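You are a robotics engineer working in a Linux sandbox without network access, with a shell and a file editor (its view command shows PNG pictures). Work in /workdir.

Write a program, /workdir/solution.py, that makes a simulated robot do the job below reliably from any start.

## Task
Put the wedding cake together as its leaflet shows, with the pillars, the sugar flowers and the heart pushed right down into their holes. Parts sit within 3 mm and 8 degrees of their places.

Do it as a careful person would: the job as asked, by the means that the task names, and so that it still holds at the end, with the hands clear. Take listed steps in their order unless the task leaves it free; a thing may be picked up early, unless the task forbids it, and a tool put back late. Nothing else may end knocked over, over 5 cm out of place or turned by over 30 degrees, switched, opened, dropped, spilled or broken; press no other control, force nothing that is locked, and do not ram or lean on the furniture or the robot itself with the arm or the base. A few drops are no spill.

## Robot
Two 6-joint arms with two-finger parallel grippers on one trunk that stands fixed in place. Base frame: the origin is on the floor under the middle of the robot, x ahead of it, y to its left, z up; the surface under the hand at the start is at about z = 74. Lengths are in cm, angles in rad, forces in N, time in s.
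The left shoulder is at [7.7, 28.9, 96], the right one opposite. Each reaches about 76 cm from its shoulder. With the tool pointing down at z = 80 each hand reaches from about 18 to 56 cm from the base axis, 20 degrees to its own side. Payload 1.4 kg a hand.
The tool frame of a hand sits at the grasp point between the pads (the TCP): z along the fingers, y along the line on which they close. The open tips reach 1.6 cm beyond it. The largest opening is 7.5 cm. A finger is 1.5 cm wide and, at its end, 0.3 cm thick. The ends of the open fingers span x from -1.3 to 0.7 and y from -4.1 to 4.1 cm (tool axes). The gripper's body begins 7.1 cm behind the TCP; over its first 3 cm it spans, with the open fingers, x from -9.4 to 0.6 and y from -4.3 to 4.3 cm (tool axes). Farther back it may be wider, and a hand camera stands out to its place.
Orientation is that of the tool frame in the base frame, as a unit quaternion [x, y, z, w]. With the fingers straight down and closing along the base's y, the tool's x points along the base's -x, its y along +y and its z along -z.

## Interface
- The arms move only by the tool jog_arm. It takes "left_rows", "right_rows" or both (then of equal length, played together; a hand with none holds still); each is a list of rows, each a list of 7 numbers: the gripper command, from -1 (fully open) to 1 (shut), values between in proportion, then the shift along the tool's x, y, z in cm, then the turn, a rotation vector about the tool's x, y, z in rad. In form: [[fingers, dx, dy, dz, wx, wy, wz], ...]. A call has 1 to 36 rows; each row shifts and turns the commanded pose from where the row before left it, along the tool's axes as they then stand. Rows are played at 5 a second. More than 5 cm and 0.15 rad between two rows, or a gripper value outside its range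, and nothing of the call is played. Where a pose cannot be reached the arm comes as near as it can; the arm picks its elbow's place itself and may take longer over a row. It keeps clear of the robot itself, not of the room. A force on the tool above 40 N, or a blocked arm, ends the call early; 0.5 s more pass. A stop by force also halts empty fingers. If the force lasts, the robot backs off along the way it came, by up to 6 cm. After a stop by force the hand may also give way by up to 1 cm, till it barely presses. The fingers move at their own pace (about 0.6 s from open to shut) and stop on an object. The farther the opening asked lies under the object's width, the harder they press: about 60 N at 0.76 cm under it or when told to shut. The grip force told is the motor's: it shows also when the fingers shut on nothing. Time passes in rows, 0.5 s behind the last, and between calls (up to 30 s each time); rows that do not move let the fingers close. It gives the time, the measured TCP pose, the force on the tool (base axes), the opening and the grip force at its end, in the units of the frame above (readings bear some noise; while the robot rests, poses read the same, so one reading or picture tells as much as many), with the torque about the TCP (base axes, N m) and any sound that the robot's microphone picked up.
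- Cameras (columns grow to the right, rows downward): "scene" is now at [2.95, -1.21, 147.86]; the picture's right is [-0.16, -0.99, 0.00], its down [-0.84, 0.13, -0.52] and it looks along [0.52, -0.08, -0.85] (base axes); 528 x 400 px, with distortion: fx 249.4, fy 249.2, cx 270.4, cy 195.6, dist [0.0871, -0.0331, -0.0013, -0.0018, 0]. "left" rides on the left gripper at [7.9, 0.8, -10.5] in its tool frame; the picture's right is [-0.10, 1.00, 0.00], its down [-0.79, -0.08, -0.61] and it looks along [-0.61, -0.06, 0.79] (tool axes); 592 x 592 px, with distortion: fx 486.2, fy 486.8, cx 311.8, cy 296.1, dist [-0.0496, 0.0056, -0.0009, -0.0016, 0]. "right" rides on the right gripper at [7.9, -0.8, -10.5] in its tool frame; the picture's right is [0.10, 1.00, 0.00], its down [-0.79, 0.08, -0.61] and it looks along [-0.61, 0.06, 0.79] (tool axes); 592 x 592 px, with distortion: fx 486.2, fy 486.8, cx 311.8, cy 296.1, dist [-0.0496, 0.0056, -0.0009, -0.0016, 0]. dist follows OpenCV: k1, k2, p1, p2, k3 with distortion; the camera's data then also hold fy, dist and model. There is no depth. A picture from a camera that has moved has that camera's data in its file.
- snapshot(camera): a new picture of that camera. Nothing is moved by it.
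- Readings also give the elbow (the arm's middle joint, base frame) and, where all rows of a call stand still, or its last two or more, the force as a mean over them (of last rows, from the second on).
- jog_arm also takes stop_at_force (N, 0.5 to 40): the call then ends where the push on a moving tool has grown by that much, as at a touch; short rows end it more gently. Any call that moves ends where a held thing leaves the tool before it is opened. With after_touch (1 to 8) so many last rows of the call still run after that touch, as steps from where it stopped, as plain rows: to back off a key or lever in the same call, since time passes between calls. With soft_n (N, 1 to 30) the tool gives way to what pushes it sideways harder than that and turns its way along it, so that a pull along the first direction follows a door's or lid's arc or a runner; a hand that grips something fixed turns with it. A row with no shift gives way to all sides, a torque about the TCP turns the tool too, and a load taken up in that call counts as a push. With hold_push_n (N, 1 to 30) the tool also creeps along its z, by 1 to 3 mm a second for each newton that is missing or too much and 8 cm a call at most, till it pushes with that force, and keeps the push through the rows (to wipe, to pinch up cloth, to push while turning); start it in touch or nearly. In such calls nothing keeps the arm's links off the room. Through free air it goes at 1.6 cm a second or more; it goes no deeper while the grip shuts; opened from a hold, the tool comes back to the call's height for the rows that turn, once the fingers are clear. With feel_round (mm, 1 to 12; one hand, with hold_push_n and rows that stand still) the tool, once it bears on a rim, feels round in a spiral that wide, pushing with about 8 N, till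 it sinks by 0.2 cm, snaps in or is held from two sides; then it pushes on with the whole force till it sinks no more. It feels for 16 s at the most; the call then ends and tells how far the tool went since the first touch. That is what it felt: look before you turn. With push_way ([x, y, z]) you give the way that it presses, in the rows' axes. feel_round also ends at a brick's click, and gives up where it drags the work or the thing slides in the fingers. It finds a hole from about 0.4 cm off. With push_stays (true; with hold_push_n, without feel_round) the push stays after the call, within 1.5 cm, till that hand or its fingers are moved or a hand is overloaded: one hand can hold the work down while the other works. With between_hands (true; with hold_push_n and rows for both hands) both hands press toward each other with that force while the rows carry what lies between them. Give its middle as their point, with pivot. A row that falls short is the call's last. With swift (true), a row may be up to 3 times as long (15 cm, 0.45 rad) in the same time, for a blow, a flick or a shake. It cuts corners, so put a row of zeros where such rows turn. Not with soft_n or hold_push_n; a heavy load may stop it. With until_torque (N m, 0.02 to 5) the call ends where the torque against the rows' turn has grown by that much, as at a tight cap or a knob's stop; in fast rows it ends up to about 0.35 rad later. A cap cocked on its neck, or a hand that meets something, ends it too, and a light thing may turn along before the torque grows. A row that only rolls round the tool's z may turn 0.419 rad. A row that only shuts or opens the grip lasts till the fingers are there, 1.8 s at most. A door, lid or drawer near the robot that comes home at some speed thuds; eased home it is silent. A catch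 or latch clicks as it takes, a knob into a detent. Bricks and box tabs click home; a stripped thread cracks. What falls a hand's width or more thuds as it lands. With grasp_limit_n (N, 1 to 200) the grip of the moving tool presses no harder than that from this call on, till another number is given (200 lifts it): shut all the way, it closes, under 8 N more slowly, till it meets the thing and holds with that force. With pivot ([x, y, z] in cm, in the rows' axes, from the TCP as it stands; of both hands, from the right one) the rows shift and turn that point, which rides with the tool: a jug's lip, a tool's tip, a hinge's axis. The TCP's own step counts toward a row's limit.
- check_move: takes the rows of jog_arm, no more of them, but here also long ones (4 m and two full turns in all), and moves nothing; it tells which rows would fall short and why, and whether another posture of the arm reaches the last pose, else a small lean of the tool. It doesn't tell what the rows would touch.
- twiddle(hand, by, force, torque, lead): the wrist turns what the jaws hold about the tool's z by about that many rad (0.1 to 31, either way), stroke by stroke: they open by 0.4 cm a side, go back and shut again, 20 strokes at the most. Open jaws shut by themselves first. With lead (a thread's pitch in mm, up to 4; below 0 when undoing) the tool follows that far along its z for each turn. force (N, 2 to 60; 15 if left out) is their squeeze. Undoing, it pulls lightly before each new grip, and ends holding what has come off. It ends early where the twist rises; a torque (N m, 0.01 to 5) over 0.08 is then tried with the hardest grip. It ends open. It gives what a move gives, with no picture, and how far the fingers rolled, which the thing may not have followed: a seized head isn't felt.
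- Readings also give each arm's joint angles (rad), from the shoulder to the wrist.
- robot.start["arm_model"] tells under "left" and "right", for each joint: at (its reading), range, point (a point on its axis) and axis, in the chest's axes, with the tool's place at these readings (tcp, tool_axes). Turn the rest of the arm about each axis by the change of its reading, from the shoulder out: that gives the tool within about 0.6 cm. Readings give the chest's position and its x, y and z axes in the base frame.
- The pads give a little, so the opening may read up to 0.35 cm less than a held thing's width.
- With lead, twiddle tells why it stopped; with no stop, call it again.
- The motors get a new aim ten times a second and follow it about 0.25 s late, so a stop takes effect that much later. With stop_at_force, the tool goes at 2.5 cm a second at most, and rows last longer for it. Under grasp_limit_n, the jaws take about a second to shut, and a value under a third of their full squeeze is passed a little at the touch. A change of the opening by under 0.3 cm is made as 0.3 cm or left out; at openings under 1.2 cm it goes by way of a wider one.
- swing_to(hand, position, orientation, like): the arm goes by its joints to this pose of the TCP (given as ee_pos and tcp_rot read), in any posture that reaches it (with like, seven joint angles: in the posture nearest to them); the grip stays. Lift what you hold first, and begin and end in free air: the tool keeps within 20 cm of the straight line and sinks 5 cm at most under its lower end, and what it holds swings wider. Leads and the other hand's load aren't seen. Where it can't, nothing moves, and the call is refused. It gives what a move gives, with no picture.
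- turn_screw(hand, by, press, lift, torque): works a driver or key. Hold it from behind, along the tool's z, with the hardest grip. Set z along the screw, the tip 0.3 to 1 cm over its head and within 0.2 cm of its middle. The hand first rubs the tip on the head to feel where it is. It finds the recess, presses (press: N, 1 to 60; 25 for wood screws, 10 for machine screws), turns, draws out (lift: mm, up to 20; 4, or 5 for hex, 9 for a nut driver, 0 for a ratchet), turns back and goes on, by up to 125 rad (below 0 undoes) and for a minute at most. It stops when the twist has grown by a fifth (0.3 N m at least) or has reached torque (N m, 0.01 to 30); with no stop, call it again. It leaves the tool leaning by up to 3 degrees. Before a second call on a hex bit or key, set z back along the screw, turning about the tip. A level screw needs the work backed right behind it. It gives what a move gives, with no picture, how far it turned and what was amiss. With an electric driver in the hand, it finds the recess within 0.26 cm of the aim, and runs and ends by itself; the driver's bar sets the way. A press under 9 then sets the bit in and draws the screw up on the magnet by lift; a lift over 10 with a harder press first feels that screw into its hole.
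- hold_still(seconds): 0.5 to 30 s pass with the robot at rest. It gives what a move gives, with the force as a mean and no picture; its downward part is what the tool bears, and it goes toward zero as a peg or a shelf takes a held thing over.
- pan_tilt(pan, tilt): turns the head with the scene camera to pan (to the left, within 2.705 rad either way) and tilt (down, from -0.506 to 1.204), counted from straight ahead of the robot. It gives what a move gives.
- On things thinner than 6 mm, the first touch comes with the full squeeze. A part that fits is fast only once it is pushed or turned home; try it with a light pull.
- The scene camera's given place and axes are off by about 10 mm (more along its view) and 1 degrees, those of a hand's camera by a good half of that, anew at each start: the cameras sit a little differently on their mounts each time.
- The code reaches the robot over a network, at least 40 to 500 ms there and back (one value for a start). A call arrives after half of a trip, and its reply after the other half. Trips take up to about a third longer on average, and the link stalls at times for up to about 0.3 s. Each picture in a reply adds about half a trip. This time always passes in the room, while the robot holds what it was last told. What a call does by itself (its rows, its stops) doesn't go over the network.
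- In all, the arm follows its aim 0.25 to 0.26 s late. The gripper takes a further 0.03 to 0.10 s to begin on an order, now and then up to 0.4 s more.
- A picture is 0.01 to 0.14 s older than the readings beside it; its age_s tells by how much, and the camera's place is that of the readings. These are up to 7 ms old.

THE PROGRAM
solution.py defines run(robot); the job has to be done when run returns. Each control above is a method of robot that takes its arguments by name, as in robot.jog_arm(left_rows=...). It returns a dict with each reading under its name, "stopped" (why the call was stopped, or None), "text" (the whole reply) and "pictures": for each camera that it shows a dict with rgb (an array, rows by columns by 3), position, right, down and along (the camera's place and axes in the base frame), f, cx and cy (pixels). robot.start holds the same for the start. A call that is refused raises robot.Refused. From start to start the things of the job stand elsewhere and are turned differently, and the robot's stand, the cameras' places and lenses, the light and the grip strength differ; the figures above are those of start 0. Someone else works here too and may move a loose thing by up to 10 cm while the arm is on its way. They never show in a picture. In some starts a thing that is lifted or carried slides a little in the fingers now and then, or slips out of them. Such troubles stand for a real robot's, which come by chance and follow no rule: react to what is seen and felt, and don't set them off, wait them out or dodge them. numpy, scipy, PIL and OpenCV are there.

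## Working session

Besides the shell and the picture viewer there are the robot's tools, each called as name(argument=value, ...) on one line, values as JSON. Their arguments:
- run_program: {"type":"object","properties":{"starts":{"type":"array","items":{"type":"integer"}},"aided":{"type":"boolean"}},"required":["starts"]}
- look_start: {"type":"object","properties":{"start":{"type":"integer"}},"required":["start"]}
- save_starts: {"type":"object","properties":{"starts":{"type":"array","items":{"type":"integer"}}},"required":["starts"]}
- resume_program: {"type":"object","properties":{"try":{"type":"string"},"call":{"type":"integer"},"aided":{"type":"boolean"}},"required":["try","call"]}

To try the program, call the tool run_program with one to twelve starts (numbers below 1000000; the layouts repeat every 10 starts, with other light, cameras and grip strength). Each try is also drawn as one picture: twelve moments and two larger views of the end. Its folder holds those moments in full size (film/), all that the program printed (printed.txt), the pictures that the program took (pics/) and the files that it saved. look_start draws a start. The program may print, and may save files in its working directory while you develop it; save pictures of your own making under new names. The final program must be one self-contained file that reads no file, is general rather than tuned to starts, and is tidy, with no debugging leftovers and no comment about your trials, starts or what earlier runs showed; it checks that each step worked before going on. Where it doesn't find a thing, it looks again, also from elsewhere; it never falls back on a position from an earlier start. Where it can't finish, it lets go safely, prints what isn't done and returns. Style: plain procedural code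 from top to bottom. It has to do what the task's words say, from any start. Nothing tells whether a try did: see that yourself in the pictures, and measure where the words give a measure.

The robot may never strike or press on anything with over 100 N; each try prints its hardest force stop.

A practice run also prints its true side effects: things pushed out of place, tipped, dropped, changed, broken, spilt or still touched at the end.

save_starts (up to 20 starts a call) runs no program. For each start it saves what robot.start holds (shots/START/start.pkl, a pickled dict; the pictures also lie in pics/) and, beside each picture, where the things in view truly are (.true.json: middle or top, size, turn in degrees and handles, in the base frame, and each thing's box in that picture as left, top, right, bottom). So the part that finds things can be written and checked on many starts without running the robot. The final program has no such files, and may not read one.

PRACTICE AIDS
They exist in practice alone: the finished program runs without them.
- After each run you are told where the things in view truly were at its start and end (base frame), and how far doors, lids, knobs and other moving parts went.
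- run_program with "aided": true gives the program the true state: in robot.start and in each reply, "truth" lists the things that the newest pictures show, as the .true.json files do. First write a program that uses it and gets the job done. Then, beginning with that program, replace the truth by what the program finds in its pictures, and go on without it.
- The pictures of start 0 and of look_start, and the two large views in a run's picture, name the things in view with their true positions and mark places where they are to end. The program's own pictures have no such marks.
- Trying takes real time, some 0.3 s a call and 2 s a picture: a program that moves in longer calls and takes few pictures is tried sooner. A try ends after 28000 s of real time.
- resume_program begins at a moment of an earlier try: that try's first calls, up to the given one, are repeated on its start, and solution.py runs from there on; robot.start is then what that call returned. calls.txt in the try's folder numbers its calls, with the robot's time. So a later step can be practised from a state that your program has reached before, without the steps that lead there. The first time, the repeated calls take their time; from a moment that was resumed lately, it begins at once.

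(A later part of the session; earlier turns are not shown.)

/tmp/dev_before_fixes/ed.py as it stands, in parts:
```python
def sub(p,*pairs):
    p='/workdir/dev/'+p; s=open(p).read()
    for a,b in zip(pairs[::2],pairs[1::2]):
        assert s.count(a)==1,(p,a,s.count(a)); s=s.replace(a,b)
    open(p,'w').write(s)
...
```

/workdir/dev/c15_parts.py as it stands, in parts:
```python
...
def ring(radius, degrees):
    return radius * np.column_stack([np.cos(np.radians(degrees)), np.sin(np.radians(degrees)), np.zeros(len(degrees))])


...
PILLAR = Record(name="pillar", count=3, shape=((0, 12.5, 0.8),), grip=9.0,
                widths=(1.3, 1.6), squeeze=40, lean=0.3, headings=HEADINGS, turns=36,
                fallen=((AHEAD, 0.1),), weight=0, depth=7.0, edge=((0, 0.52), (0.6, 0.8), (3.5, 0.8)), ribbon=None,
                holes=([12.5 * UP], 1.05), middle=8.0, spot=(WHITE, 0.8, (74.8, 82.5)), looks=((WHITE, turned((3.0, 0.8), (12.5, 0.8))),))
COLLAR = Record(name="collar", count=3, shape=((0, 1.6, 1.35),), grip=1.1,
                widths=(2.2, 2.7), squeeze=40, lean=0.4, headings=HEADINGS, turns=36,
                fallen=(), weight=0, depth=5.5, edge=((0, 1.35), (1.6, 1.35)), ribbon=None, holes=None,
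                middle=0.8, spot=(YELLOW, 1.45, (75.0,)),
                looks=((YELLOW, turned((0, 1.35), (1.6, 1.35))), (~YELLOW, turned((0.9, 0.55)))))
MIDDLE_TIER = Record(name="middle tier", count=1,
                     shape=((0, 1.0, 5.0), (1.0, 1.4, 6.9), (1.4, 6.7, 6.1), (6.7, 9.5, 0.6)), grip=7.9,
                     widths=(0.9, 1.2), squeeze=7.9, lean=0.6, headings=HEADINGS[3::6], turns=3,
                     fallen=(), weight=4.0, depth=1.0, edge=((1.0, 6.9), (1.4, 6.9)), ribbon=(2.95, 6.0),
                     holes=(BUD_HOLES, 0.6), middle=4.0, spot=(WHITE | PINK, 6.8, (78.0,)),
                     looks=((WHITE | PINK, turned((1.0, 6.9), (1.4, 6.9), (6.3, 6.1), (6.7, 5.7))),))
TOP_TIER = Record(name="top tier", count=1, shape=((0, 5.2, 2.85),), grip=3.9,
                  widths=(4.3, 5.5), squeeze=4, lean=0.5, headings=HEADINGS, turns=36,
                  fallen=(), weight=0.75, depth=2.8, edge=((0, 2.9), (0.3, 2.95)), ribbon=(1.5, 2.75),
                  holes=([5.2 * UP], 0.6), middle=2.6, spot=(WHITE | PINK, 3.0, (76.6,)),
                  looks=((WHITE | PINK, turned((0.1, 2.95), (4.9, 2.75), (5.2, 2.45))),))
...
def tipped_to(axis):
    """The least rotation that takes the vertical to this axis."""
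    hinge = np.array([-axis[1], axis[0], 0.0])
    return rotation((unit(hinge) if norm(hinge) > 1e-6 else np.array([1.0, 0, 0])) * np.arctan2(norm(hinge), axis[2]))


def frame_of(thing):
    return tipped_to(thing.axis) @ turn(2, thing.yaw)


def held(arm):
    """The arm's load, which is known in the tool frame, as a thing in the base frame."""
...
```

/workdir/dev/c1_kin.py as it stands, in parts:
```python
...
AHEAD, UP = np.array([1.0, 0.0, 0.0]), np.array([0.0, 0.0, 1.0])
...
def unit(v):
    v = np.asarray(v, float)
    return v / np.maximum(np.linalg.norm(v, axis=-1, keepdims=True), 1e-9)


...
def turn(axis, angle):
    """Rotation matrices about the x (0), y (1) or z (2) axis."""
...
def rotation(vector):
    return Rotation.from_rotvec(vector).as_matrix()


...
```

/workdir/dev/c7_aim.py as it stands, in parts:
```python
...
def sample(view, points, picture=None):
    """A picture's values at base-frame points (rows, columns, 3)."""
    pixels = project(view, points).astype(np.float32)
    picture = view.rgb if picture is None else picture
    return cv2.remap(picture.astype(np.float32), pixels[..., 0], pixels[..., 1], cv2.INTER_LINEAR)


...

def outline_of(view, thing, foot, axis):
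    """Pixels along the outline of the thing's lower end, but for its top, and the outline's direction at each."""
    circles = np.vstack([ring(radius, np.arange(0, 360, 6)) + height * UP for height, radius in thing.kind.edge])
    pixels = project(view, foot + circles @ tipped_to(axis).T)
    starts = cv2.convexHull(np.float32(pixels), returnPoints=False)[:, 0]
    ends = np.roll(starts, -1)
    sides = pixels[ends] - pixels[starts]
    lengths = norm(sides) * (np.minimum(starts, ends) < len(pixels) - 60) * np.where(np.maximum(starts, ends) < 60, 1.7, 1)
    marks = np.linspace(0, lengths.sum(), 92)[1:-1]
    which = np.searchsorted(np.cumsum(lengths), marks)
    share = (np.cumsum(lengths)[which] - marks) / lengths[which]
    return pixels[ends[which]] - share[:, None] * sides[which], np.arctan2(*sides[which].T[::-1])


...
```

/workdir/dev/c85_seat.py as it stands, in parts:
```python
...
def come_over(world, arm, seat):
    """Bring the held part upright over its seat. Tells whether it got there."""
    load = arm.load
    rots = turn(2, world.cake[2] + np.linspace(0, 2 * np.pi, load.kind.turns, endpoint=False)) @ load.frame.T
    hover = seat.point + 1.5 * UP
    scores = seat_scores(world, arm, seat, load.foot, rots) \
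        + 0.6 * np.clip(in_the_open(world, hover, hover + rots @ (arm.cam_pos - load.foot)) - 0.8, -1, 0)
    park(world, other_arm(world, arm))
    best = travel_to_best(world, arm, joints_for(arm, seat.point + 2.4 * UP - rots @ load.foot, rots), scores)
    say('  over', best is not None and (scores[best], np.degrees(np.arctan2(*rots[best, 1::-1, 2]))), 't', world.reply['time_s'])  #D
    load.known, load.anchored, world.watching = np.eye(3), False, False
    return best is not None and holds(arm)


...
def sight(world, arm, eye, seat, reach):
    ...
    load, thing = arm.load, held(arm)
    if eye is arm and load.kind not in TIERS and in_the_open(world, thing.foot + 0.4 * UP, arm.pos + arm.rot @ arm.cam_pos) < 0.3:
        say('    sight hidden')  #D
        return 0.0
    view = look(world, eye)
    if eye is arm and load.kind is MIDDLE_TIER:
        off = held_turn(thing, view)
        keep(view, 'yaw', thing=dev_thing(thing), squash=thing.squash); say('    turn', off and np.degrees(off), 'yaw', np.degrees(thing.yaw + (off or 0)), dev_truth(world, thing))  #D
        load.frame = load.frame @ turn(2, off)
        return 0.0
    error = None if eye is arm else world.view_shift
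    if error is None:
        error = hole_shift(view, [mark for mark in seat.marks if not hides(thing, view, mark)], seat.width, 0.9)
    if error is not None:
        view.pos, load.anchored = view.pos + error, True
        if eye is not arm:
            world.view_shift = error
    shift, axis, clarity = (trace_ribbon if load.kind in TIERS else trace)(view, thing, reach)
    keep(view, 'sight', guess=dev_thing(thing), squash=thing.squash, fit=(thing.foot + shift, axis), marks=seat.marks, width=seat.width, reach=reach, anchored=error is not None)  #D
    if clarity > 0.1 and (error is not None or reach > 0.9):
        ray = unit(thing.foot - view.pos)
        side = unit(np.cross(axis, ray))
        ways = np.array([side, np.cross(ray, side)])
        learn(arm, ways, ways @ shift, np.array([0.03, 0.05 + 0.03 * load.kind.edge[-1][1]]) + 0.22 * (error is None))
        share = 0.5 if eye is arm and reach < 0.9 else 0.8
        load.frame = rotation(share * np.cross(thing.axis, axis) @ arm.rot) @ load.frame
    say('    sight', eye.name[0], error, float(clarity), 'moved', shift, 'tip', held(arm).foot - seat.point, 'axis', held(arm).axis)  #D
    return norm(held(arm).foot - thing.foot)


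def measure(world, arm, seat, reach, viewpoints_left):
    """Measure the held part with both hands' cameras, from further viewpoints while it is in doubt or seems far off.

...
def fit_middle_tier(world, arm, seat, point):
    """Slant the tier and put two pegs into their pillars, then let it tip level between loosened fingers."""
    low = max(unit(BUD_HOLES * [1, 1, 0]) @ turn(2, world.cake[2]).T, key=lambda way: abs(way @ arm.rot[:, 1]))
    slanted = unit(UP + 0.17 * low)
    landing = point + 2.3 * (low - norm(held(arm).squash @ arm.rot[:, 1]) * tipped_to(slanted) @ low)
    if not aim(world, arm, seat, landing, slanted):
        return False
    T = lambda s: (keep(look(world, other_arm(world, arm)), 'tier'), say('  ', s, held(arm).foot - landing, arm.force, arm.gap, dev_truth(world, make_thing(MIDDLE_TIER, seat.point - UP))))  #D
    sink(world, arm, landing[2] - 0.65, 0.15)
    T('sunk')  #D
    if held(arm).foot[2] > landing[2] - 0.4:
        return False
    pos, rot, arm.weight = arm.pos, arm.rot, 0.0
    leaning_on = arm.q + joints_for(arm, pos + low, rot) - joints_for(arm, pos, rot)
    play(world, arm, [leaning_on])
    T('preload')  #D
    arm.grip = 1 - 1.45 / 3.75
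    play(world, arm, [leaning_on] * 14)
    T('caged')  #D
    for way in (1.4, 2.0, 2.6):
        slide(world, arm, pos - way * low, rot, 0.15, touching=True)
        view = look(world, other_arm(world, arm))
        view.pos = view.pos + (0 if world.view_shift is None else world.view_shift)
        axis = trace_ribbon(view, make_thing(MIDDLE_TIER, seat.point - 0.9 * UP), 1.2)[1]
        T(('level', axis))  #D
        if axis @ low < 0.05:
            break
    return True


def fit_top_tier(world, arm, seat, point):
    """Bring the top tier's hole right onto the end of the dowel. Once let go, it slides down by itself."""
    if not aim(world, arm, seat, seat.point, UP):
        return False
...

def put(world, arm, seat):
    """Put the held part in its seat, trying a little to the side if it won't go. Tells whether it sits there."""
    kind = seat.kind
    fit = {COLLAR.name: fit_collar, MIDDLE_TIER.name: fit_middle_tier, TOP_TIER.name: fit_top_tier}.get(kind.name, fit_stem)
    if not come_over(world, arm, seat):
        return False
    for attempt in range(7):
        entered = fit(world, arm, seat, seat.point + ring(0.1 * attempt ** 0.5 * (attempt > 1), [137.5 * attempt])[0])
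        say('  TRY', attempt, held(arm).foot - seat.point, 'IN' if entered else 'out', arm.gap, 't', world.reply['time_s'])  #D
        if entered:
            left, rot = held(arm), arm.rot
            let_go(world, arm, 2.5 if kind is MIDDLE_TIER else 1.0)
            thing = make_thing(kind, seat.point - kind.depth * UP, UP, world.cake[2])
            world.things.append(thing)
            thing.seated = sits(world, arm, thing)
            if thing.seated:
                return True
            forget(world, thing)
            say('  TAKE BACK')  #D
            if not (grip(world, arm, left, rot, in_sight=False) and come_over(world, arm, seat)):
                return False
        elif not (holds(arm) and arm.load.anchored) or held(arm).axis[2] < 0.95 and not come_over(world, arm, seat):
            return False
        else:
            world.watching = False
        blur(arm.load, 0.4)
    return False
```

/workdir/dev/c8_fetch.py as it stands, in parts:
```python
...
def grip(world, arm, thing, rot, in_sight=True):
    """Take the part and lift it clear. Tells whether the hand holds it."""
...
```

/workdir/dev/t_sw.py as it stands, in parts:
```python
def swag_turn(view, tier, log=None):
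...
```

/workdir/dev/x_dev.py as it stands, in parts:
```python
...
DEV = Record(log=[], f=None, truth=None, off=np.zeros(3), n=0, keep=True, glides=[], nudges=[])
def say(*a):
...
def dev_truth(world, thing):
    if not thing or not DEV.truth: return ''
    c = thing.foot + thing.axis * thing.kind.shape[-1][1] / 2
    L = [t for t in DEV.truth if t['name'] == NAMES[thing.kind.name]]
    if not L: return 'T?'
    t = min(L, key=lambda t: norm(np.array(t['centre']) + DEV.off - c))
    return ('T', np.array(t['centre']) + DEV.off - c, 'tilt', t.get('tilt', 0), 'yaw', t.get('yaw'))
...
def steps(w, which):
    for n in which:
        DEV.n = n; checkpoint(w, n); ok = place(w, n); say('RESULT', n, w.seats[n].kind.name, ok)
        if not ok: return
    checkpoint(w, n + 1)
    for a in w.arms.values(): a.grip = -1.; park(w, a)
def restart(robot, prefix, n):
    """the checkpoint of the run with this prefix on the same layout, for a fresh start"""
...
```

```bash
cd /workdir; cat dev/c55_see.py | sed -n 1,274p
```

```text
# ---------------------------------------------------------------- seeing the parts

# Each colour as log(red / green) and log(blue / green), counted from the table's own.
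PALETTE = np.array([(GREEN, 0, 0), (BLUE, 0, 0.2), (LEAF, -0.13, -0.45), (WHITE, 0.13, 0.04), (WHITE, 0.21, -0.01),
                    (WOOD, 0.28, -0.15), (WOOD, 0.38, -0.28), (YELLOW, 0.11, -0.3), (YELLOW, 0.25, -0.55),
                    (YELLOW, 0.5, -0.9), (PINK, 0.47, 0.12), (PINK, 0.68, 0.28), (RED, 1.2, 0.15)], np.float32)


def own_hand(view):
    """Where the hand hides the camera's picture."""
    mask = np.zeros(view.rgb.shape[:2], np.uint8)
    finger = np.array([(x, view.gap / 2 + y, z) for z, xs, thickness in ((1.6, (-0.8, 0.6), 0.6), (-6.2, (-6.3, 1.1), 2.2))
                       for x in xs for y in (0, thickness)])
    palm = np.array([(x, y, z) for x in (-9.4, 0.6) for y in (-7, 0, 7) for z in (-9, -6.4)])
    for points in (finger, finger * [1, -1, 1], palm):
        cv2.fillConvexPoly(mask, cv2.convexHull(np.int32(project(view, view.tool_pos + points @ view.tool_rot.T))), 1)
    return cv2.dilate(mask, np.ones((5, 5), np.uint8)) > 0


def table_colour(views, cake):
    points = np.vstack([ring(radius, np.arange(90, 225, 3.0)) for radius in (13.5, 15, 16.5)]) + [*cake[:2], TABLE_Z]
    values = np.vstack([sample(view, points[None], view.rgb * ~own_hand(view)[..., None])[0] for view in views])
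    return np.median(np.log(values[values.min(1) > 20] + 4), axis=0)


def colours(view):
    """Each pixel's colour; 0 where the hand is in the way."""
    if view.colours is None:
        logs = np.log(cv2.GaussianBlur(view.rgb, (0, 0), 0.7) + np.float32(4)) - np.float32(view.arm.table_colour)
        red, green, blue = logs[..., :1], logs[..., 1:2], logs[..., 2:]
        unlike = (red - green - PALETTE[:, 1]) ** 2 + (blue - green - PALETTE[:, 2]) ** 2
        unlike[(red[..., 0] > 0.42) | (view.rgb[..., 0] > 248), :3] = 9
        view.colours = PALETTE[unlike.argmin(-1), 0].astype(np.uint16)
        view.colours[logs.max(-1) < -1.8] = DARK
        view.colours[own_hand(view)] = 0
    return view.colours


def match(view, thing, reach=0.0):
    """Slide the thing's drawn outline over the picture: the shift across the line of sight, quality and share seen."""
    middle, frame = middle_of(thing), frame_of(thing)
    depth = (middle - view.pos) @ view.rot[:, 2]
    centre = project(view, middle)
    if depth < 6 or np.abs(centre - 296).max() > 300:
        return np.zeros(3), 0.0, 0.0
    scale = min(1.0, 4.0 * depth / view.matrix[0, 0] * (2 + 7 / thing.kind.spot[1]))
    per_cm = scale * view.matrix[0, 0] / depth
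    pieces = [(colour, thing.foot + points @ frame.T) for colour, points in thing.kind.looks]
    pieces.sort(key=lambda piece: -norm(piece[1].mean(0) - view.pos))
    outlines = [scale * project(view, points) for _, points in pieces]
    rim, slack = int((0.3 + 0.12 * thing.kind.spot[1]) * per_cm) + 1, int(reach * per_cm)
    corner = np.vstack(outlines).min(0) - rim - 1
    size = np.int32(np.minimum(np.vstack(outlines).max(0) - corner + rim + 2, 500))
    drawn = np.zeros(size[::-1], np.uint8)
    for number, outline in enumerate(outlines, 1):
        cv2.fillConvexPoly(drawn, cv2.convexHull(np.int32(8 * (outline - corner))), number, shift=3)
    seen = cv2.warpAffine(colours(view), np.column_stack([scale * np.eye(2), slack - corner]),
                          tuple(size + 2 * slack), flags=cv2.INTER_NEAREST)
    score, shown, whole = 0, 0, 1e-6
    for number, (colour, _) in enumerate(pieces, 1):
        inside = (drawn == number).astype(np.float32)
        around = cv2.dilate(inside, cv2.getStructuringElement(cv2.MORPH_ELLIPSE, (2 * rim + 1,) * 2))
        around *= drawn == 0 if (drawn[around > inside] == 0).any() else drawn != number
        if inside.any() and around.any():
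            pattern = np.float32((inside / inside.sum() - around / around.sum()) * np.sqrt(inside.sum()))
            signs = np.float32(np.select([seen & colour > 0, (seen == 0) | (seen == LEAF)], [1, 0], -1))
            score += cv2.matchTemplate(signs, pattern, cv2.TM_CCORR) if slack else np.array([[(signs * pattern).sum()]])
            shown += (np.abs(pattern) * (seen[slack:slack + size[1], slack:slack + size[0]] > 0)).sum()
            whole += np.abs(pattern).sum()
    if shown < 0.3 * whole:
        return np.zeros(3), 0.0, 0.0
    steps = np.moveaxis(np.mgrid[-slack:slack + 1, -slack:slack + 1][::-1], 0, -1)
    score = score / shown - 0.06 * (norm(steps) / max(slack, 1)) ** 2
    best = np.unravel_index(score.argmax(), score.shape)
    weight = np.maximum(score - score[best] + 0.04, 0) * (norm(steps - steps[best]) < 0.3 * per_cm)
    ray = unit(straighten(view, centre + (steps * weight[..., None]).sum((0, 1)) / weight.sum() / scale)[0] @ view.rot.T)
    return view.pos + ray * ((middle - view.pos) @ ray) - middle, float(score[best]), float(shown / whole)


def support_at(world, point, reach=0.0):
    """The height of what lies under a point, or within reach of it."""
    solids = solids_of(world, [thing for thing in world.things if thing.seated and thing.kind in TIERS])
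    return max([TABLE_Z] + [solid[-1] for solid in solids if solid[-1] < point[2]
                            and distance_to([solid], point * [1, 1, 0] + (solid[-1] - 0.1) * UP) < reach])


def resting_height(world, thing):
    """Where the thing's middle is if it rests on what is under it, or stands in its holder."""
    kind, standing = thing.kind, thing.axis[2] > 0.95
    support = support_at(world, middle_of(thing) + 0.5 * UP, 0.55 * kind.spot[1] * (standing and kind in FLOWERS))
    if standing:
        sunk = {PILLAR.name: 2.9, COLLAR.name: 0, TOP_TIER.name: 0, MIDDLE_TIER.name: 0}.get(kind.name, kind.depth)
        return support + kind.middle - sunk * (support > 76.5)
    points = np.vstack([points for _, points in kind.looks]) - kind.middle * UP
    return support - (points @ frame_of(thing)[2]).min()


def centre_on(world, thing, views, reach, trust):
    """Shift the thing to where the views show it. `trust` is how much its resting height counts against a view."""
    shifts, qualities, shares = map(np.array, zip(*[match(view, thing, reach) for view in views]))
    weights = shares ** 2 * np.maximum(qualities, 0) ** 3
    rise = resting_height(world, thing) - middle_of(thing)[2]
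    rays = unit([middle_of(thing) - view.pos for view in views])
    across = np.eye(3) - rays[:, :, None] * rays[:, None, :]
    level = np.outer(UP, UP) * trust * (weights.max() + 1e-3) / (1 + (rise / 0.8) ** 4)
    move = np.zeros(3)
    for _ in range(3):
        fair = weights / (1 + (norm(apply(across, shifts - move)) / 0.5) ** 2)
        move = np.linalg.solve((fair[:, None, None] * across).sum(0) + level + 1e-3 * np.eye(3), fair @ shifts + level @ UP * rise)
    thing.foot = thing.foot + move
    doubts = np.minimum(norm(apply(across, shifts - move)) ** 2, 1) * 0.3
    weights = shares ** 2 * np.maximum(qualities, 0.25)
    thing.quality = weights @ (qualities - doubts) / (weights.sum() + 0.1)
    return shares > 0


def posed(thing, axis, yaw):
    """The thing turned about its middle."""
    return make_thing(thing.kind, middle_of(thing) - thing.kind.middle * unit(axis), axis, yaw)


def agreement(thing, views, shifts):
    """How well the thing fits the views as it is, each view with its own small error."""
    fits = np.array([match(view, make_thing(thing.kind, thing.foot + shift, thing.axis, thing.yaw))[1:]
                     for view, shift in zip(views, shifts)])
    weights = fits[:, 1] ** 2 * (np.maximum(fits[:, 0], 0) + 0.2)
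    return weights @ fits[:, 0] / (weights.sum() + 0.15)


def stem_axis(flower, views):
    """The axis with which a fallen flower's stem best covers a pale streak beside its head in all the views."""
    tilts, headings = (a.ravel() for a in np.meshgrid(np.radians(np.arange(57, 181, 3.0)), np.radians(np.arange(0, 360, 4.0))))
    axes, total = leaning(headings, np.pi - tilts)[:, :, 2], 0
    for view in views:
        middle = middle_of(flower) + match(view, flower, 0.5)[0]
        ray = unit(middle - view.pos)
        points = middle + axes[:, None] * (np.array([-0.6, 0.1, 0.4, 0.7, 1.0, 1.3, 1.6]) - flower.kind.middle)[:, None]
        side = 0.55 * unit(np.cross(axes, ray))[:, None]
        pale = cv2.GaussianBlur(np.float32(colours(view) & (WHITE | WOOD) > 0), (0, 0), 2.0)
        streak = sample(view, points, pale) - np.maximum(sample(view, points + side, pale), sample(view, points - side, pale))
        hidden = (axes @ ray < 0)[:, None] & (norm(np.cross(points - middle, ray)) < flower.kind.spot[1])
        total += np.where(hidden, 0.2, np.maximum(streak, 0)) @ [-1, 1, 1, 1, 1, 1, 1]
    return unit(np.maximum(total - 0.93 * total.max(), 0) * (axes @ axes[total.argmax()] > 0.95) @ axes + 1e-6 * axes[total.argmax()])


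def turn_to_fit(thing, views):
    """The fallen or standing part turned to the direction in which it best fits the views."""
    if thing.kind in FLOWERS:
        return thing if thing.axis[2] > 0.9 else posed(thing, stem_axis(thing, views), 0.0)
    standing = thing.axis[2] > 0.9
    if standing and thing.kind is not HEART:
        return thing
    for turns in (HEADINGS[:18 if standing else 36:2], (0, -0.2, 0.2), (0, -0.1, 0.1), (0, -0.05, 0.05)):
        shifts = [match(view, thing, 0.5)[0] for view in views]
        thing = max((posed(thing, turn(2, angle) @ thing.axis, thing.yaw + angle) for angle in turns),
                    key=lambda trial: agreement(trial, views, shifts))
    return thing


def fit_thing(world, rough, views, reach):
    """The pose, near this one, in which the part best fits the views."""
    kind, best = rough.kind, rough
    views = [view for view, shown in zip(views, centre_on(world, rough, views, reach, 0.05)) if shown]
    if rough.quality < 0.08:
        return rough
    views = sorted(views, key=lambda view: -np.prod(match(view, rough, 0.6)[1:]))[:5]
    ray, rough.quality = middle_of(rough) - views[0].pos, 0.0
    for axis, doubt in ((UP, 0.0), *kind.fallen):
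        thing = posed(rough, axis, 0.0)
        rise = resting_height(world, thing) - middle_of(thing)[2]
        if abs(rise) > 2.6:
            continue
        thing.foot += ray * rise / ray[2]
        centre_on(world, thing, views, 0.9, 2.0)
        for _ in range(2 if kind in FLOWERS and axis[2] < 0.9 else 1):
            thing = turn_to_fit(thing, views)
            centre_on(world, thing, views, 0.6, 2.0)
        thing.quality -= doubt
        best = max(best, thing, key=lambda thing: thing.quality)
    return best


def top_view(views, grid, z, colour):
    """The share of the views that show this colour at each grid point on the level z."""
    hits, count = 0, 0.6
    for view in views:
        points = grid + z * UP
        pixels = np.float32(project(view, points))
        seen = cv2.remap(colours(view), pixels[..., 0], pixels[..., 1], cv2.INTER_NEAREST)
        weight = (seen > 0) * np.maximum(unit(view.pos - points)[..., 2], 0) ** 2
        hits, count = hits + weight * (seen & colour > 0), count + weight
    return np.float32(hits / count)


def grid_around(x, y, length, width):
    """Points 0.4 apart; rows run along x and columns along y."""
    xs, ys = np.meshgrid(np.arange(x - length, x + length, 0.4), np.arange(y - width, y + width, 0.4), indexing="ij")
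    return np.stack([xs, ys, 0 * xs], -1)


def stands_out(picture, length, width, rounding, rim, yaw=0.0):
    """How much more of the picture lies in a rounded box than in a rim around it, at each grid point."""
    half = 0.4 * np.ceil((np.hypot(length, width) + rounding + rim) / 0.4)
    beside = distance_to([(0, 0, yaw, length, width, rounding, 999)], grid_around(0, 0, half + 0.2, half + 0.2) + [0.2, 0.2, 200])
    inside, around = beside < 0, (beside > 0.3) & (beside < rim)
    return cv2.filter2D(picture, -1, np.float32(inside / inside.sum() - around / around.sum()), borderType=cv2.BORDER_CONSTANT)


def find_box(picture, grid, length, width, yaws):
    """The x, y and yaw of the box with these half sides that stands out best in a top view."""
    scores = np.array([stands_out(picture, length, width, 0, 2.5, yaw) for yaw in yaws])
    best, row, column = np.unravel_index(scores.argmax(), scores.shape)
    return (*grid[row, column, :2], yaws[best])


def find_fixtures(world, views):
    """The flower block, the pillar rack and the leaflet, which leans back from its foot."""
    grid = grid_around(*world.cake[:2], 25, 62)
    for name, colour, length, width, top in (("block", BLUE, 8.5, 10.5, 77.2), ("rack", WOOD, 9.0, 3.0, 77.4)):
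        picture = np.minimum(top_view(views, grid, TABLE_Z, colour), top_view(views, grid, top, colour))
        world.fixtures[name] = [(*find_box(picture, grid, length, width, np.arange(-1.56, 1.57, 0.06)), length, width, 0, top)]
    paper = top_view(views, grid, TABLE_Z, WHITE | WOOD) - top_view(views, grid, TABLE_Z, GREEN | BLUE)
    paper[norm(grid[..., :2] - world.cake[:2]) < 13] = -0.5
    x, y, yaw = find_box(paper[50:-8], grid[50:], 3.0, 21.0, np.arange(-0.36, 0.37, 0.04))
    world.fixtures["leaflet"] = [(x + (back + 7) * np.cos(yaw), y + (back + 7) * np.sin(yaw), yaw, 10, 22.3, 0, top)
                                 for back, top in ((0, 77), (1.4, 80), (2.9, 84), (4.8, 89), (7.3, 95), (10, 102))]
    world.fixtures["unknown"] = [(45, 0, 0, 30, 70, 0, 87)]


def overlap(a, b):
    """Whether two things would take the same room."""
    reach = [thing.kind.spot[1] for thing in (a, b)]
    offset = middle_of(a) - middle_of(b)
    return norm(offset[:2]) < 0.75 * sum(reach) and abs(offset[2]) < 1.5 + sum(reach)


def missing(world, kind):
    return kind.count - sum(thing.kind is kind for thing in world.things)


def find_parts(world, views, grid, on_cake=(), least=0.3):
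    """Add the missing parts that the views show within the grid, on the table and at these levels on the cake."""
    if not views:
        return
    fixtures = solids_of(world, [thing for thing in world.things if thing.seated])
    on_table = cv2.blur(top_view(views, grid, TABLE_Z, GREEN | BLUE), (25, 25)) > 0.12
    found = []
    for kind in KINDS:
        if not missing(world, kind):
            continue
        colour, radius, levels = kind.spot
        levels += () if colour & WHITE else on_cake
        scores = np.array([stands_out(top_view(views, grid, z, colour), 0, 0, radius, 1 + radius / 4)
                           * (norm(grid[..., :2] - world.cake[:2]) < 10 if z in on_cake else on_table)
                           * (distance_to(fixtures, grid + z * UP) > 0) for z in levels])
        guesses = []
        if kind is PILLAR:
            x, y, yaw = world.fixtures["rack"][0][:3]
            guesses = [np.array([x + slot * np.cos(yaw), y + slot * np.sin(yaw), levels[-1]]) for slot in (-6, 0, 6)]
        while len(guesses) < missing(world, kind) + 3 + 4 * (colour & YELLOW > 0) and scores.max() > 0.12:
            level, row, column = np.unravel_index(scores.argmax(), scores.shape)
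            scores[:, norm(grid - grid[row, column]) < 1.6 * radius + 0.3] = 0
            guesses.append(grid[row, column] + levels[level] * UP)
        for middle in guesses:
            thing = make_thing(kind, middle - kind.middle * UP)
            if not any(overlap(thing, other) for other in world.things):
                found.append(fit_thing(world, thing, views, 1.2))
    for thing in sorted(found, key=lambda thing: -thing.quality):
        others = world.things + world.refuted * int(thing.quality < 0.3)
        if thing.quality > least and missing(world, thing.kind) and not any(overlap(thing, other) for other in others):
            world.things.append(thing)
    say('  candidates', [(t.kind.name, middle_of(t), float(t.quality)) for t in found if t.quality > .2 and not any(t is o for o in world.things)])  #D
```

```bash
cd /workdir; cat dev/c6_start.py; cat dev/o dev/ed.py
```

```text
# ---------------------------------------------------------------- getting ready

def cake_in(view):
    """The bottom tier's x, y and yaw from its three holes for the pillars; None if it doesn't show."""
    _, places, widths = holes_on_level(view, CAKE_TOP)
    for trio in combinations(places[np.abs(np.log(widths / 1.7)) < 0.3], 3):
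        cubes = ((trio - np.mean(trio, 0)) @ [1, 1j, 0] / 4.6) ** 3
        if np.abs(cubes - cubes.mean()).max() < 0.45 and 0.6 < abs(cubes.mean()) < 1.6:
            return np.array([*np.mean(trio, 0)[:2], np.angle(cubes.mean()) / 3])
    return None


def look_down(world, target, distance):
    """A picture of the target from as nearly above as the nearer arm can take it; None if it can't get there."""
    arm = world.arms[HANDS[int(target[1] < 0)]]
    park(world, other_arm(world, arm))
    q, rays, distances = viewpoints(world, arm, np.array(target), 0.85 * distance, 1.4 * distance, (-0.2, -0.1))
    scores = -2 * rays[:, 2] - np.abs(np.log(distances / distance)) + ease_of(q) - 0.2 * norm(q[:, 4:])
    return None if travel_to_best(world, arm, q, scores) is None else look(world, arm)


def search_cake(world):
    for x, y in ((48, 0), (38, -1), (58, 0), (48, 20), (48, -20), (35, 25), (35, -25), (58, 25), (58, -25)):
        view = look_down(world, (x, y, CAKE_TOP), 38)
        cake = view and cake_in(view)
        if cake is not None:
            return cake
    return None


def sight_cake(world, arm, count=12):
    """Take pictures of the bottom tier from postures that differ as much as they can."""
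    middle, random = np.array([*world.cake[:2], CAKE_TOP]), world.random.uniform
    facing = np.arctan2(*(middle - arm.base)[1::-1])
    rots = leaning(facing + random(-0.9, 0.9, 1500), random(-0.2, 0.8, 1500), random(-0.8, 0.8, 1500))
    rays = apply(rots @ arm.cam_rot, unit(random([-0.1, -0.25, 1], [0.1, -0.08, 1], (1500, 3))))
    q = joints_for(arm, middle - rays * random(21, 33, (1500, 1)) - rots @ arm.cam_pos, rots)
    q = q[(clearance(world, arm, q) > 2) & (joint_room(q) > 0.15) & (np.nan_to_num(q[:, 2]) > 0.4) & (rays[:, 2] < -0.55)]
    chosen, views = [0] * (len(q) > 0), []
    while 0 < len(chosen) < count:
        chosen.append(norm(q[:, None] - q[chosen]).min(1).argmax())
    while chosen:
        nearest = min(chosen, key=lambda i: norm(q[i] - arm.q))
        chosen.remove(nearest)
        if travel(world, arm, q[nearest]):
            views.append(look(world, arm))
            add_sight(world, views[-1])
    if views:
        arm.tips, arm.table_colour = find_fingertips(views), table_colour(views, world.cake)


def set_cake(world, cake):
    """Note where the cake stands, with all that sits on it."""
    for thing in world.things:
        if thing.seated:
            thing.foot = turn(2, cake[2] - world.cake[2]) @ (thing.foot - world.cake * [1, 1, 0]) + cake * [1, 1, 0]
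    world.cake, world.fixtures["cake"] = cake, [(*cake, 0, 0, 9.9, CAKE_TOP), (*cake, 0, 0, 12, 75.2)]


def open_holes(world):
    """The holes that show from above in the cake as it is now, each with its width."""
    solids = solids_of(world, [thing for thing in world.things if thing.seated])
    holes = {(*mark, seat.width) for seat in seats_of(world) for mark in seat.marks}
    return np.array([hole for hole in sorted(holes) if abs(distance_to(solids, np.array(hole[:3]))) < 0.2])


def cake_move(view, cake, holes):
    """The shift and turn of the cake that best put these holes on dark round spots, and how dark those are."""
    span = 0.08 * np.arange(-250, 251)
    x, y = np.meshgrid(span, span, indexing="ij")
    darkness = {}
    for z, width in {tuple(hole[2:]) for hole in holes}:
        logs = np.log(sample(view, np.stack([cake[0] + x, cake[1] + y, z + 0 * x], -1)).mean(2) + 10)
        radius, quarter = (a[232:-232, 232:-232] for a in (np.hypot(x, y) / width, 2 * (x > 0) + (y > 0)))
        parts = [radius < 0.4] + [(np.abs(radius - 0.68) < 0.12) & (quarter == i) for i in range(4)]
        inside, *around = (cv2.filter2D(logs, -1, np.float32(part / part.sum())) for part in parts)
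        darkness[z, width] = cv2.GaussianBlur(np.clip(np.min(around, 0) - inside, 0, 0.8), (0, 0), 1.5)
    turns = np.arange(-0.6, 0.61, 0.02)
    scores = np.zeros((len(turns), 281, 281))
    for score, angle in zip(scores, turns):
        corners = 110 + np.rint((holes[:, :2] - cake[:2]) @ turn(2, -angle)[:2, :2] / 0.08).astype(int)
        for (row, column), hole in zip(corners, holes):
            score += darkness[tuple(hole[2:])][row:row + 281, column:column + 281] / len(holes)
    scores -= 0.01 * np.hypot(x, y)[110:391, 110:391] + 0.1 * np.abs(turns)[:, None, None]
    best = np.unravel_index(scores.argmax(), scores.shape)
    return np.array([span[110 + best[1]], span[110 + best[2]], turns[best[0]]]), scores[best]


def follow_cake(world):
    """Look whether the cake has been moved."""
    holes = open_holes(world)
    for x, y in world.cake[:2] + [(0, 0), (-7, 0), (0, 8), (0, -8)]:
        view = look_down(world, (x, y, holes[:, 2].mean()), 30)
        move, darkness = cake_move(view, world.cake, holes) if view else (None, 0)
        say('  follow cake', move, float(darkness), len(holes))  #D
        if darkness > 0.28:
            if norm(move * [1, 1, 8]) > 0.6:
                set_cake(world, world.cake + move)
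            return


def get_ready(world):
    """Find the bottom tier and calibrate both arms on it. Tells whether that worked."""
    world.fixtures["unknown"] = [(45, 0, 0, 25, 70, 0, 88), (67, 0, 0, 20, 70, 0, 101)]
    for arm in world.arms.values():
        take_over(world, arm)
    for arm in world.arms.values():
        park(world, arm)
    for _ in range(3):
        world.cake = world.cake_guess = search_cake(world)
        if world.cake is None:
            continue
        world.fixtures["unknown"][1] = (world.cake[0] + 28, 0, 0, 20, 70, 0, 101)
        for arm in world.arms.values():
            arm.sights = []
            park(world, other_arm(world, arm))
            sight_cake(world, arm)
        if min(len(arm.sights) for arm in world.arms.values()) >= 8 and calibrate(world) < 5:
            set_cake(world, world.cake)
            return True
        for arm in world.arms.values():
            set_errors(arm, 0 * ERROR_SIZE)
            take_over(world, arm)
    return False


def scan(world, places, distance):
    views = [look_down(world, (x, y, TABLE_Z + 2), distance) for x, y in places]
    return [view for view in views if view]


def sweep(world, xs, ys, distance):
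    """Pictures of the table on both sides of the cake, row by row."""
    return scan(world, [world.cake[:2] + [x, side * y] for side in (-1, 1) for row, y in enumerate(ys)
                        for x in xs[::(-1) ** row]], distance)


def survey(world):
    """Find the table's extent, the fixtures and the parts."""
    views = sweep(world, (-13, 5), (9, 22, 36, 48), 38)
    find_fixtures(world, views)
    views += sweep(world, (-16, -3, 9), (15, 31, 47), 32)
    grid = grid_around(*world.cake[:2], 25, 62)
    world.table = cv2.convexHull(np.float32(grid[cv2.blur(top_view(views, grid, TABLE_Z, GREEN), (7, 7)) > 0.7][:, :2]))
    del world.fixtures["unknown"]
    find_parts(world, views, grid)


def find_again(world, kind, near=None):
    """Search for missing parts of a kind: round the place where one was last seen, then all over the table."""
    on_cake = (CAKE_TOP + 1.2, MIDDLE_TOP + 1.2)
    say('  FIND AGAIN', kind.name, near, missing(world, kind))  #D
    if near is not None and missing(world, kind):
        places = np.maximum(near[:2] + ring(7, (45, 135, 225, 315))[:, :2], [22, -99])
        find_parts(world, scan(world, places, 32), grid_around(*near[:2], 16, 16), on_cake)
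    if missing(world, kind):
        shift = world.random.uniform(-3, 3)
        views = sweep(world, np.array([-16, -3, 10]) + shift, np.array([5, 17, 29, 41, 53]) + shift, 32)
        find_parts(world, views, grid_around(*world.cake[:2], 25, 62), on_cake, 0.3 if loose(world, kind) else 0.14)
#!/bin/bash
cd /workdir; rm -f v/a.png; python3 -c "exec(open('/workdir/dev/off.py').read().replace('os.path.dirname(os.path.abspath(__file__))','\"/workdir/dev\"'));import sys;exec(sys.stdin.read())"
def sub(p,*pairs):
    p='/workdir/dev/'+p; s=open(p).read()
    for a,b in zip(pairs[::2],pairs[1::2]):
        assert s.count(a)==1,(p,a,s.count(a)); s=s.replace(a,b)
    open(p,'w').write(s)
def between(p,a,b,new):
    p='/workdir/dev/'+p; s=open(p).read(); i=s.index(a); j=s.index(b,i+1) if b else len(s)
    open(p,'w').write(s[:i]+new+s[j:])
```

```bash
cd /workdir; cp -r dev dev_bak_2; python3 - <<'E'
exec(open('/workdir/dev/ed.py').read())
sub('c7_aim.py','''def outline_of(view''','''def swag_turn(tier, view):
    """The same, more finely, from the twelve swags that are piped on its side; None if they don't show clearly."""
    frame = frame_of(tier)
    facing = np.degrees(np.arctan2(*((view.pos - tier.foot) @ frame)[1::-1]))
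    degrees, turns = facing + np.arange(-48, 48.1, 1.0), np.radians(np.arange(-15, 15, 0.5))
    heights = 5.7 - 1.3 * np.abs(np.sin(6 * (np.radians(degrees) - turns[:, None])))
    points = tier.foot + (ring(6.05, degrees) + heights[..., None] * UP) @ frame.T @ tier.squash
    grey = np.float32(np.log(cv2.GaussianBlur(view.rgb.mean(2), (0, 0), 0.8) + 10))
    ridges = np.abs(grey - cv2.medianBlur(grey, 5))
    scores = sum(np.minimum(sample(view, points + rise * tier.axis, ridges), 0.05).mean(1) for rise in (-0.08, 0, 0.08))
    wave = np.maximum(scores - scores.mean(), 0) ** 2 @ np.exp(12j * turns)
    DEV.swag = (np.degrees(np.angle(wave) / 12), float(scores.max() / np.median(scores)))  #D
    return np.angle(wave) / 12 if scores.max() > 1.6 * np.median(scores) else None


def outline_of(view''')
sub('c85_seat.py','''    load.known, load.anchored, world.watching = np.eye(3), False, False
''','''    load.known, load.anchored, load.swags_seen, world.watching = np.eye(3), False, False, False
''','''        load.frame = load.frame @ turn(2, off)
        return 0.0
''','''        load.frame = load.frame @ turn(2, off * (abs(off) > 0.12 or not load.swags_seen))
        return 0.0
''','''        load.frame = rotation(share * np.cross(thing.axis, axis) @ arm.rot) @ load.frame
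''','''        load.frame = rotation(share * np.cross(thing.axis, axis) @ arm.rot) @ load.frame
        if load.kind is MIDDLE_TIER:
            off = swag_turn(Record(**dict(vars(thing), foot=thing.foot + shift, axis=axis)), view)
            say('    swag', DEV.swag, 'yaw', np.degrees(thing.yaw) + DEV.swag[0], 'cake', np.degrees(world.cake[2]), dev_truth(world, thing))  #D
            if off is not None:
                load.frame, load.swags_seen = load.frame @ turn(2, off * (0.6 if load.swags_seen else 1)), True
''','''        if axis @ low < 0.05:
            break
    return True
''','''        if axis @ low < 0.05:
            break
    load = arm.load
    dowel = load.foot + load.kind.grip * load.frame[:, 2]
    load.frame = arm.rot.T @ tipped_to(axis) @ turn(2, held(arm).yaw)
    load.foot = dowel - load.kind.grip * load.frame[:, 2]
    return True
''','''def put(world, arm, seat):''','''def take_back(world, arm, thing, rot):
    """Take a part that doesn't sit right where it was let go, the pads square to it. Tells whether the hand holds it."""
    closing = unit(rot[:, 1] - thing.axis * (rot[:, 1] @ thing.axis))
    rot = rotation(np.cross(rot[:, 1], closing)) @ rot
    return any(grip(world, arm, thing, rot, in_sight) for in_sight in (True, False) if thing.kind is MIDDLE_TIER or not in_sight)


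def put(world, arm, seat):''','''grip(world, arm, left, rot, in_sight=False) and come_over''','''take_back(world, arm, left, rot) and come_over''')
E
cat > dev/e51.py <<'E'
def run(robot):
    w = restart(robot, '047', 13); steps(w, [1, 2, 3, 13])
E
./mk dev/e51.py; W=170 dev/st 066_start94 13 'sight|watch' 60
```

```text
=== CHECKPOINT 13 call 928 t 1622.50 cpu 104.57
FETCH middle tier [57.16 .96 87.70] left:[-9.30 -9.20 -9.10 2.00 2.00 1.80 1.70 1.60] right:[-9.30 -9.20 -9.10 1.70 2.00 1.80 1.70 1.60]
  inspect left (middle tier [58.13 23.53 74.03] [.00 .00 1.00] 0.00 0.83) was [58.17 23.57 77.99] 
  yaw 56.46
  plan 3.69 0 left t 1642.10
  last look [-.35 -.32 .05] 0.82 0.61
  last look [.04 .07 -.04] 0.76 0.60
  at grip [-.02 -.10 -.01] [-2.30 .70 -.50]
  pinch 1.03/6.7 1.00/5.2 1.00/4.8 1.00/4.2 1.00/4.3
  pinch 1.03/5.2 1.00/4.9 1.00/4.3 1.00/4.4 0.97/8.4
  lifted gap 0.95 7.10 lean 0.70 pinch [-.20 .00 1.08] 
  over (2.12 -32.08) t 1679.90
    turn 0.14 yaw -1.72 
   aim 0 miss [.53 -.21 .27] twist [.01 .01 -.01] doubt 0.04 
    turn 0.46 yaw -1.20 
   aim 1 miss [.42 -.04 1.10] twist [-.00 .00 -.01] doubt 0.04 
    turn 0.43 yaw -1.04 
   aim 2 miss [.09 -.04 .00] twist [-.00 .00 -.02] doubt 0.04 
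   sunk [.50 -.33 -.48] [5.40 -2.50 -1.80] 0.95 
   preload [.71 -.15 -.38] [.00 -2.30 -1.10] 0.95 
   caged [.20 -.71 -.38] [1.20 -2.30 .00] 1.46 
   (level [.03 .03 1.00]) [-.17 -.74 -.71] [-2.90 2.50 -1.70] 1.46 
  TRY 0 [.07 -.36 -.39] IN 1.46 t 1731.00
  holes (None None None)
  SITS None 
  holes ([-.47 .03 -.13] [-.63 -.15 -.53] [-.59 -.24 -.43])
  SITS None 
  holes ([.07 -.48 -.19] [-.23 -.55 -.60] [-.20 -.48 -.59])
  SITS None 
  holes ([-.56 -1.20 .11] [-.14 .22 -.64] [-.87 -.76 -.16])
  SITS None 
  holes ([.15 -.54 -.13] [-.19 -.64 -.54] [-.16 -.51 -.52])
  SITS None 
  holes ([-.05 -.01 -.11] [-.25 -.15 -.56] [-.30 -.12 -.50])
  SITS None 
  holes ([-.08 -.70 -.05] [-.38 -.65 -.48] [-.36 -.60 -.48])
  SITS None 
  TAKE BACK
  at grip [-.00 -.00 .04] [.50 -.80 .60]
  pinch 1.08/7.0 hangs
  pinch 1.40/6.7 hangs
  pinch 1.11/5.7 hangs
  pinch 1.22/9.0 hangs
  pinch 1.38/6.0 hangs
  pinch 1.32/6.9 hangs
  pinch 1.35/6.4 hangs
  pinch 1.35/5.5 1.16/8.7 1.08/5.4 1.08/5.0 1.08/4.6
  pinch 1.35/6.4 hangs
  pinch 1.19/15.3 hangs
  pinch 1.32/5.7 1.00/20.1
  pinch 1.35/8.3 hangs
  pinch 1.32/9.4 hangs
  pinch 1.35/7.0 hangs
  lifted gap 2.62 0.00 lean 0.66 pinch [-.44 -.00 .87] 
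  PUT FAILED False 2.62
  follow cake [-.64 -3.20 .00] 0.23 3
  follow cake [-2.72 1.20 -.40] 0.24 3
  follow cake [8.24 -.16 .00] 0.17 3
  follow cake [1.76 3.92 .00] 0.21 3
  FIND AGAIN middle tier [54.85 3.92 98.67] 1
```

```bash
cd /workdir; python3 - <<'E'
exec(open('/workdir/dev/ed.py').read())
sub('c85_seat.py','''    rot = rotation(np.cross(rot[:, 1], closing)) @ rot
    return any(grip(world, arm, thing, rot, in_sight) for in_sight in (True, False) if thing.kind is MIDDLE_TIER or not in_sight)
''','''    rot = rotation(np.cross(rot[:, 1], closing)) @ rot
    world.things.append(thing)
    return thing.kind is MIDDLE_TIER and grip(world, arm, thing, rot) or grip(world, arm, thing, rot, in_sight=False)
''')
sub('c55_see.py','''        sunk = {PILLAR.name: 2.9, COLLAR.name: 0, TOP_TIER.name: 0, MIDDLE_TIER.name: 0}.get(kind.name, kind.depth)
''','''        sunk = {PILLAR.name: 2.9, COLLAR.name: 0, TOP_TIER.name: 0, MIDDLE_TIER.name: -5.0}.get(kind.name, kind.depth)
''')
E
./mk dev/e51.py
```

```text
(no output)
```

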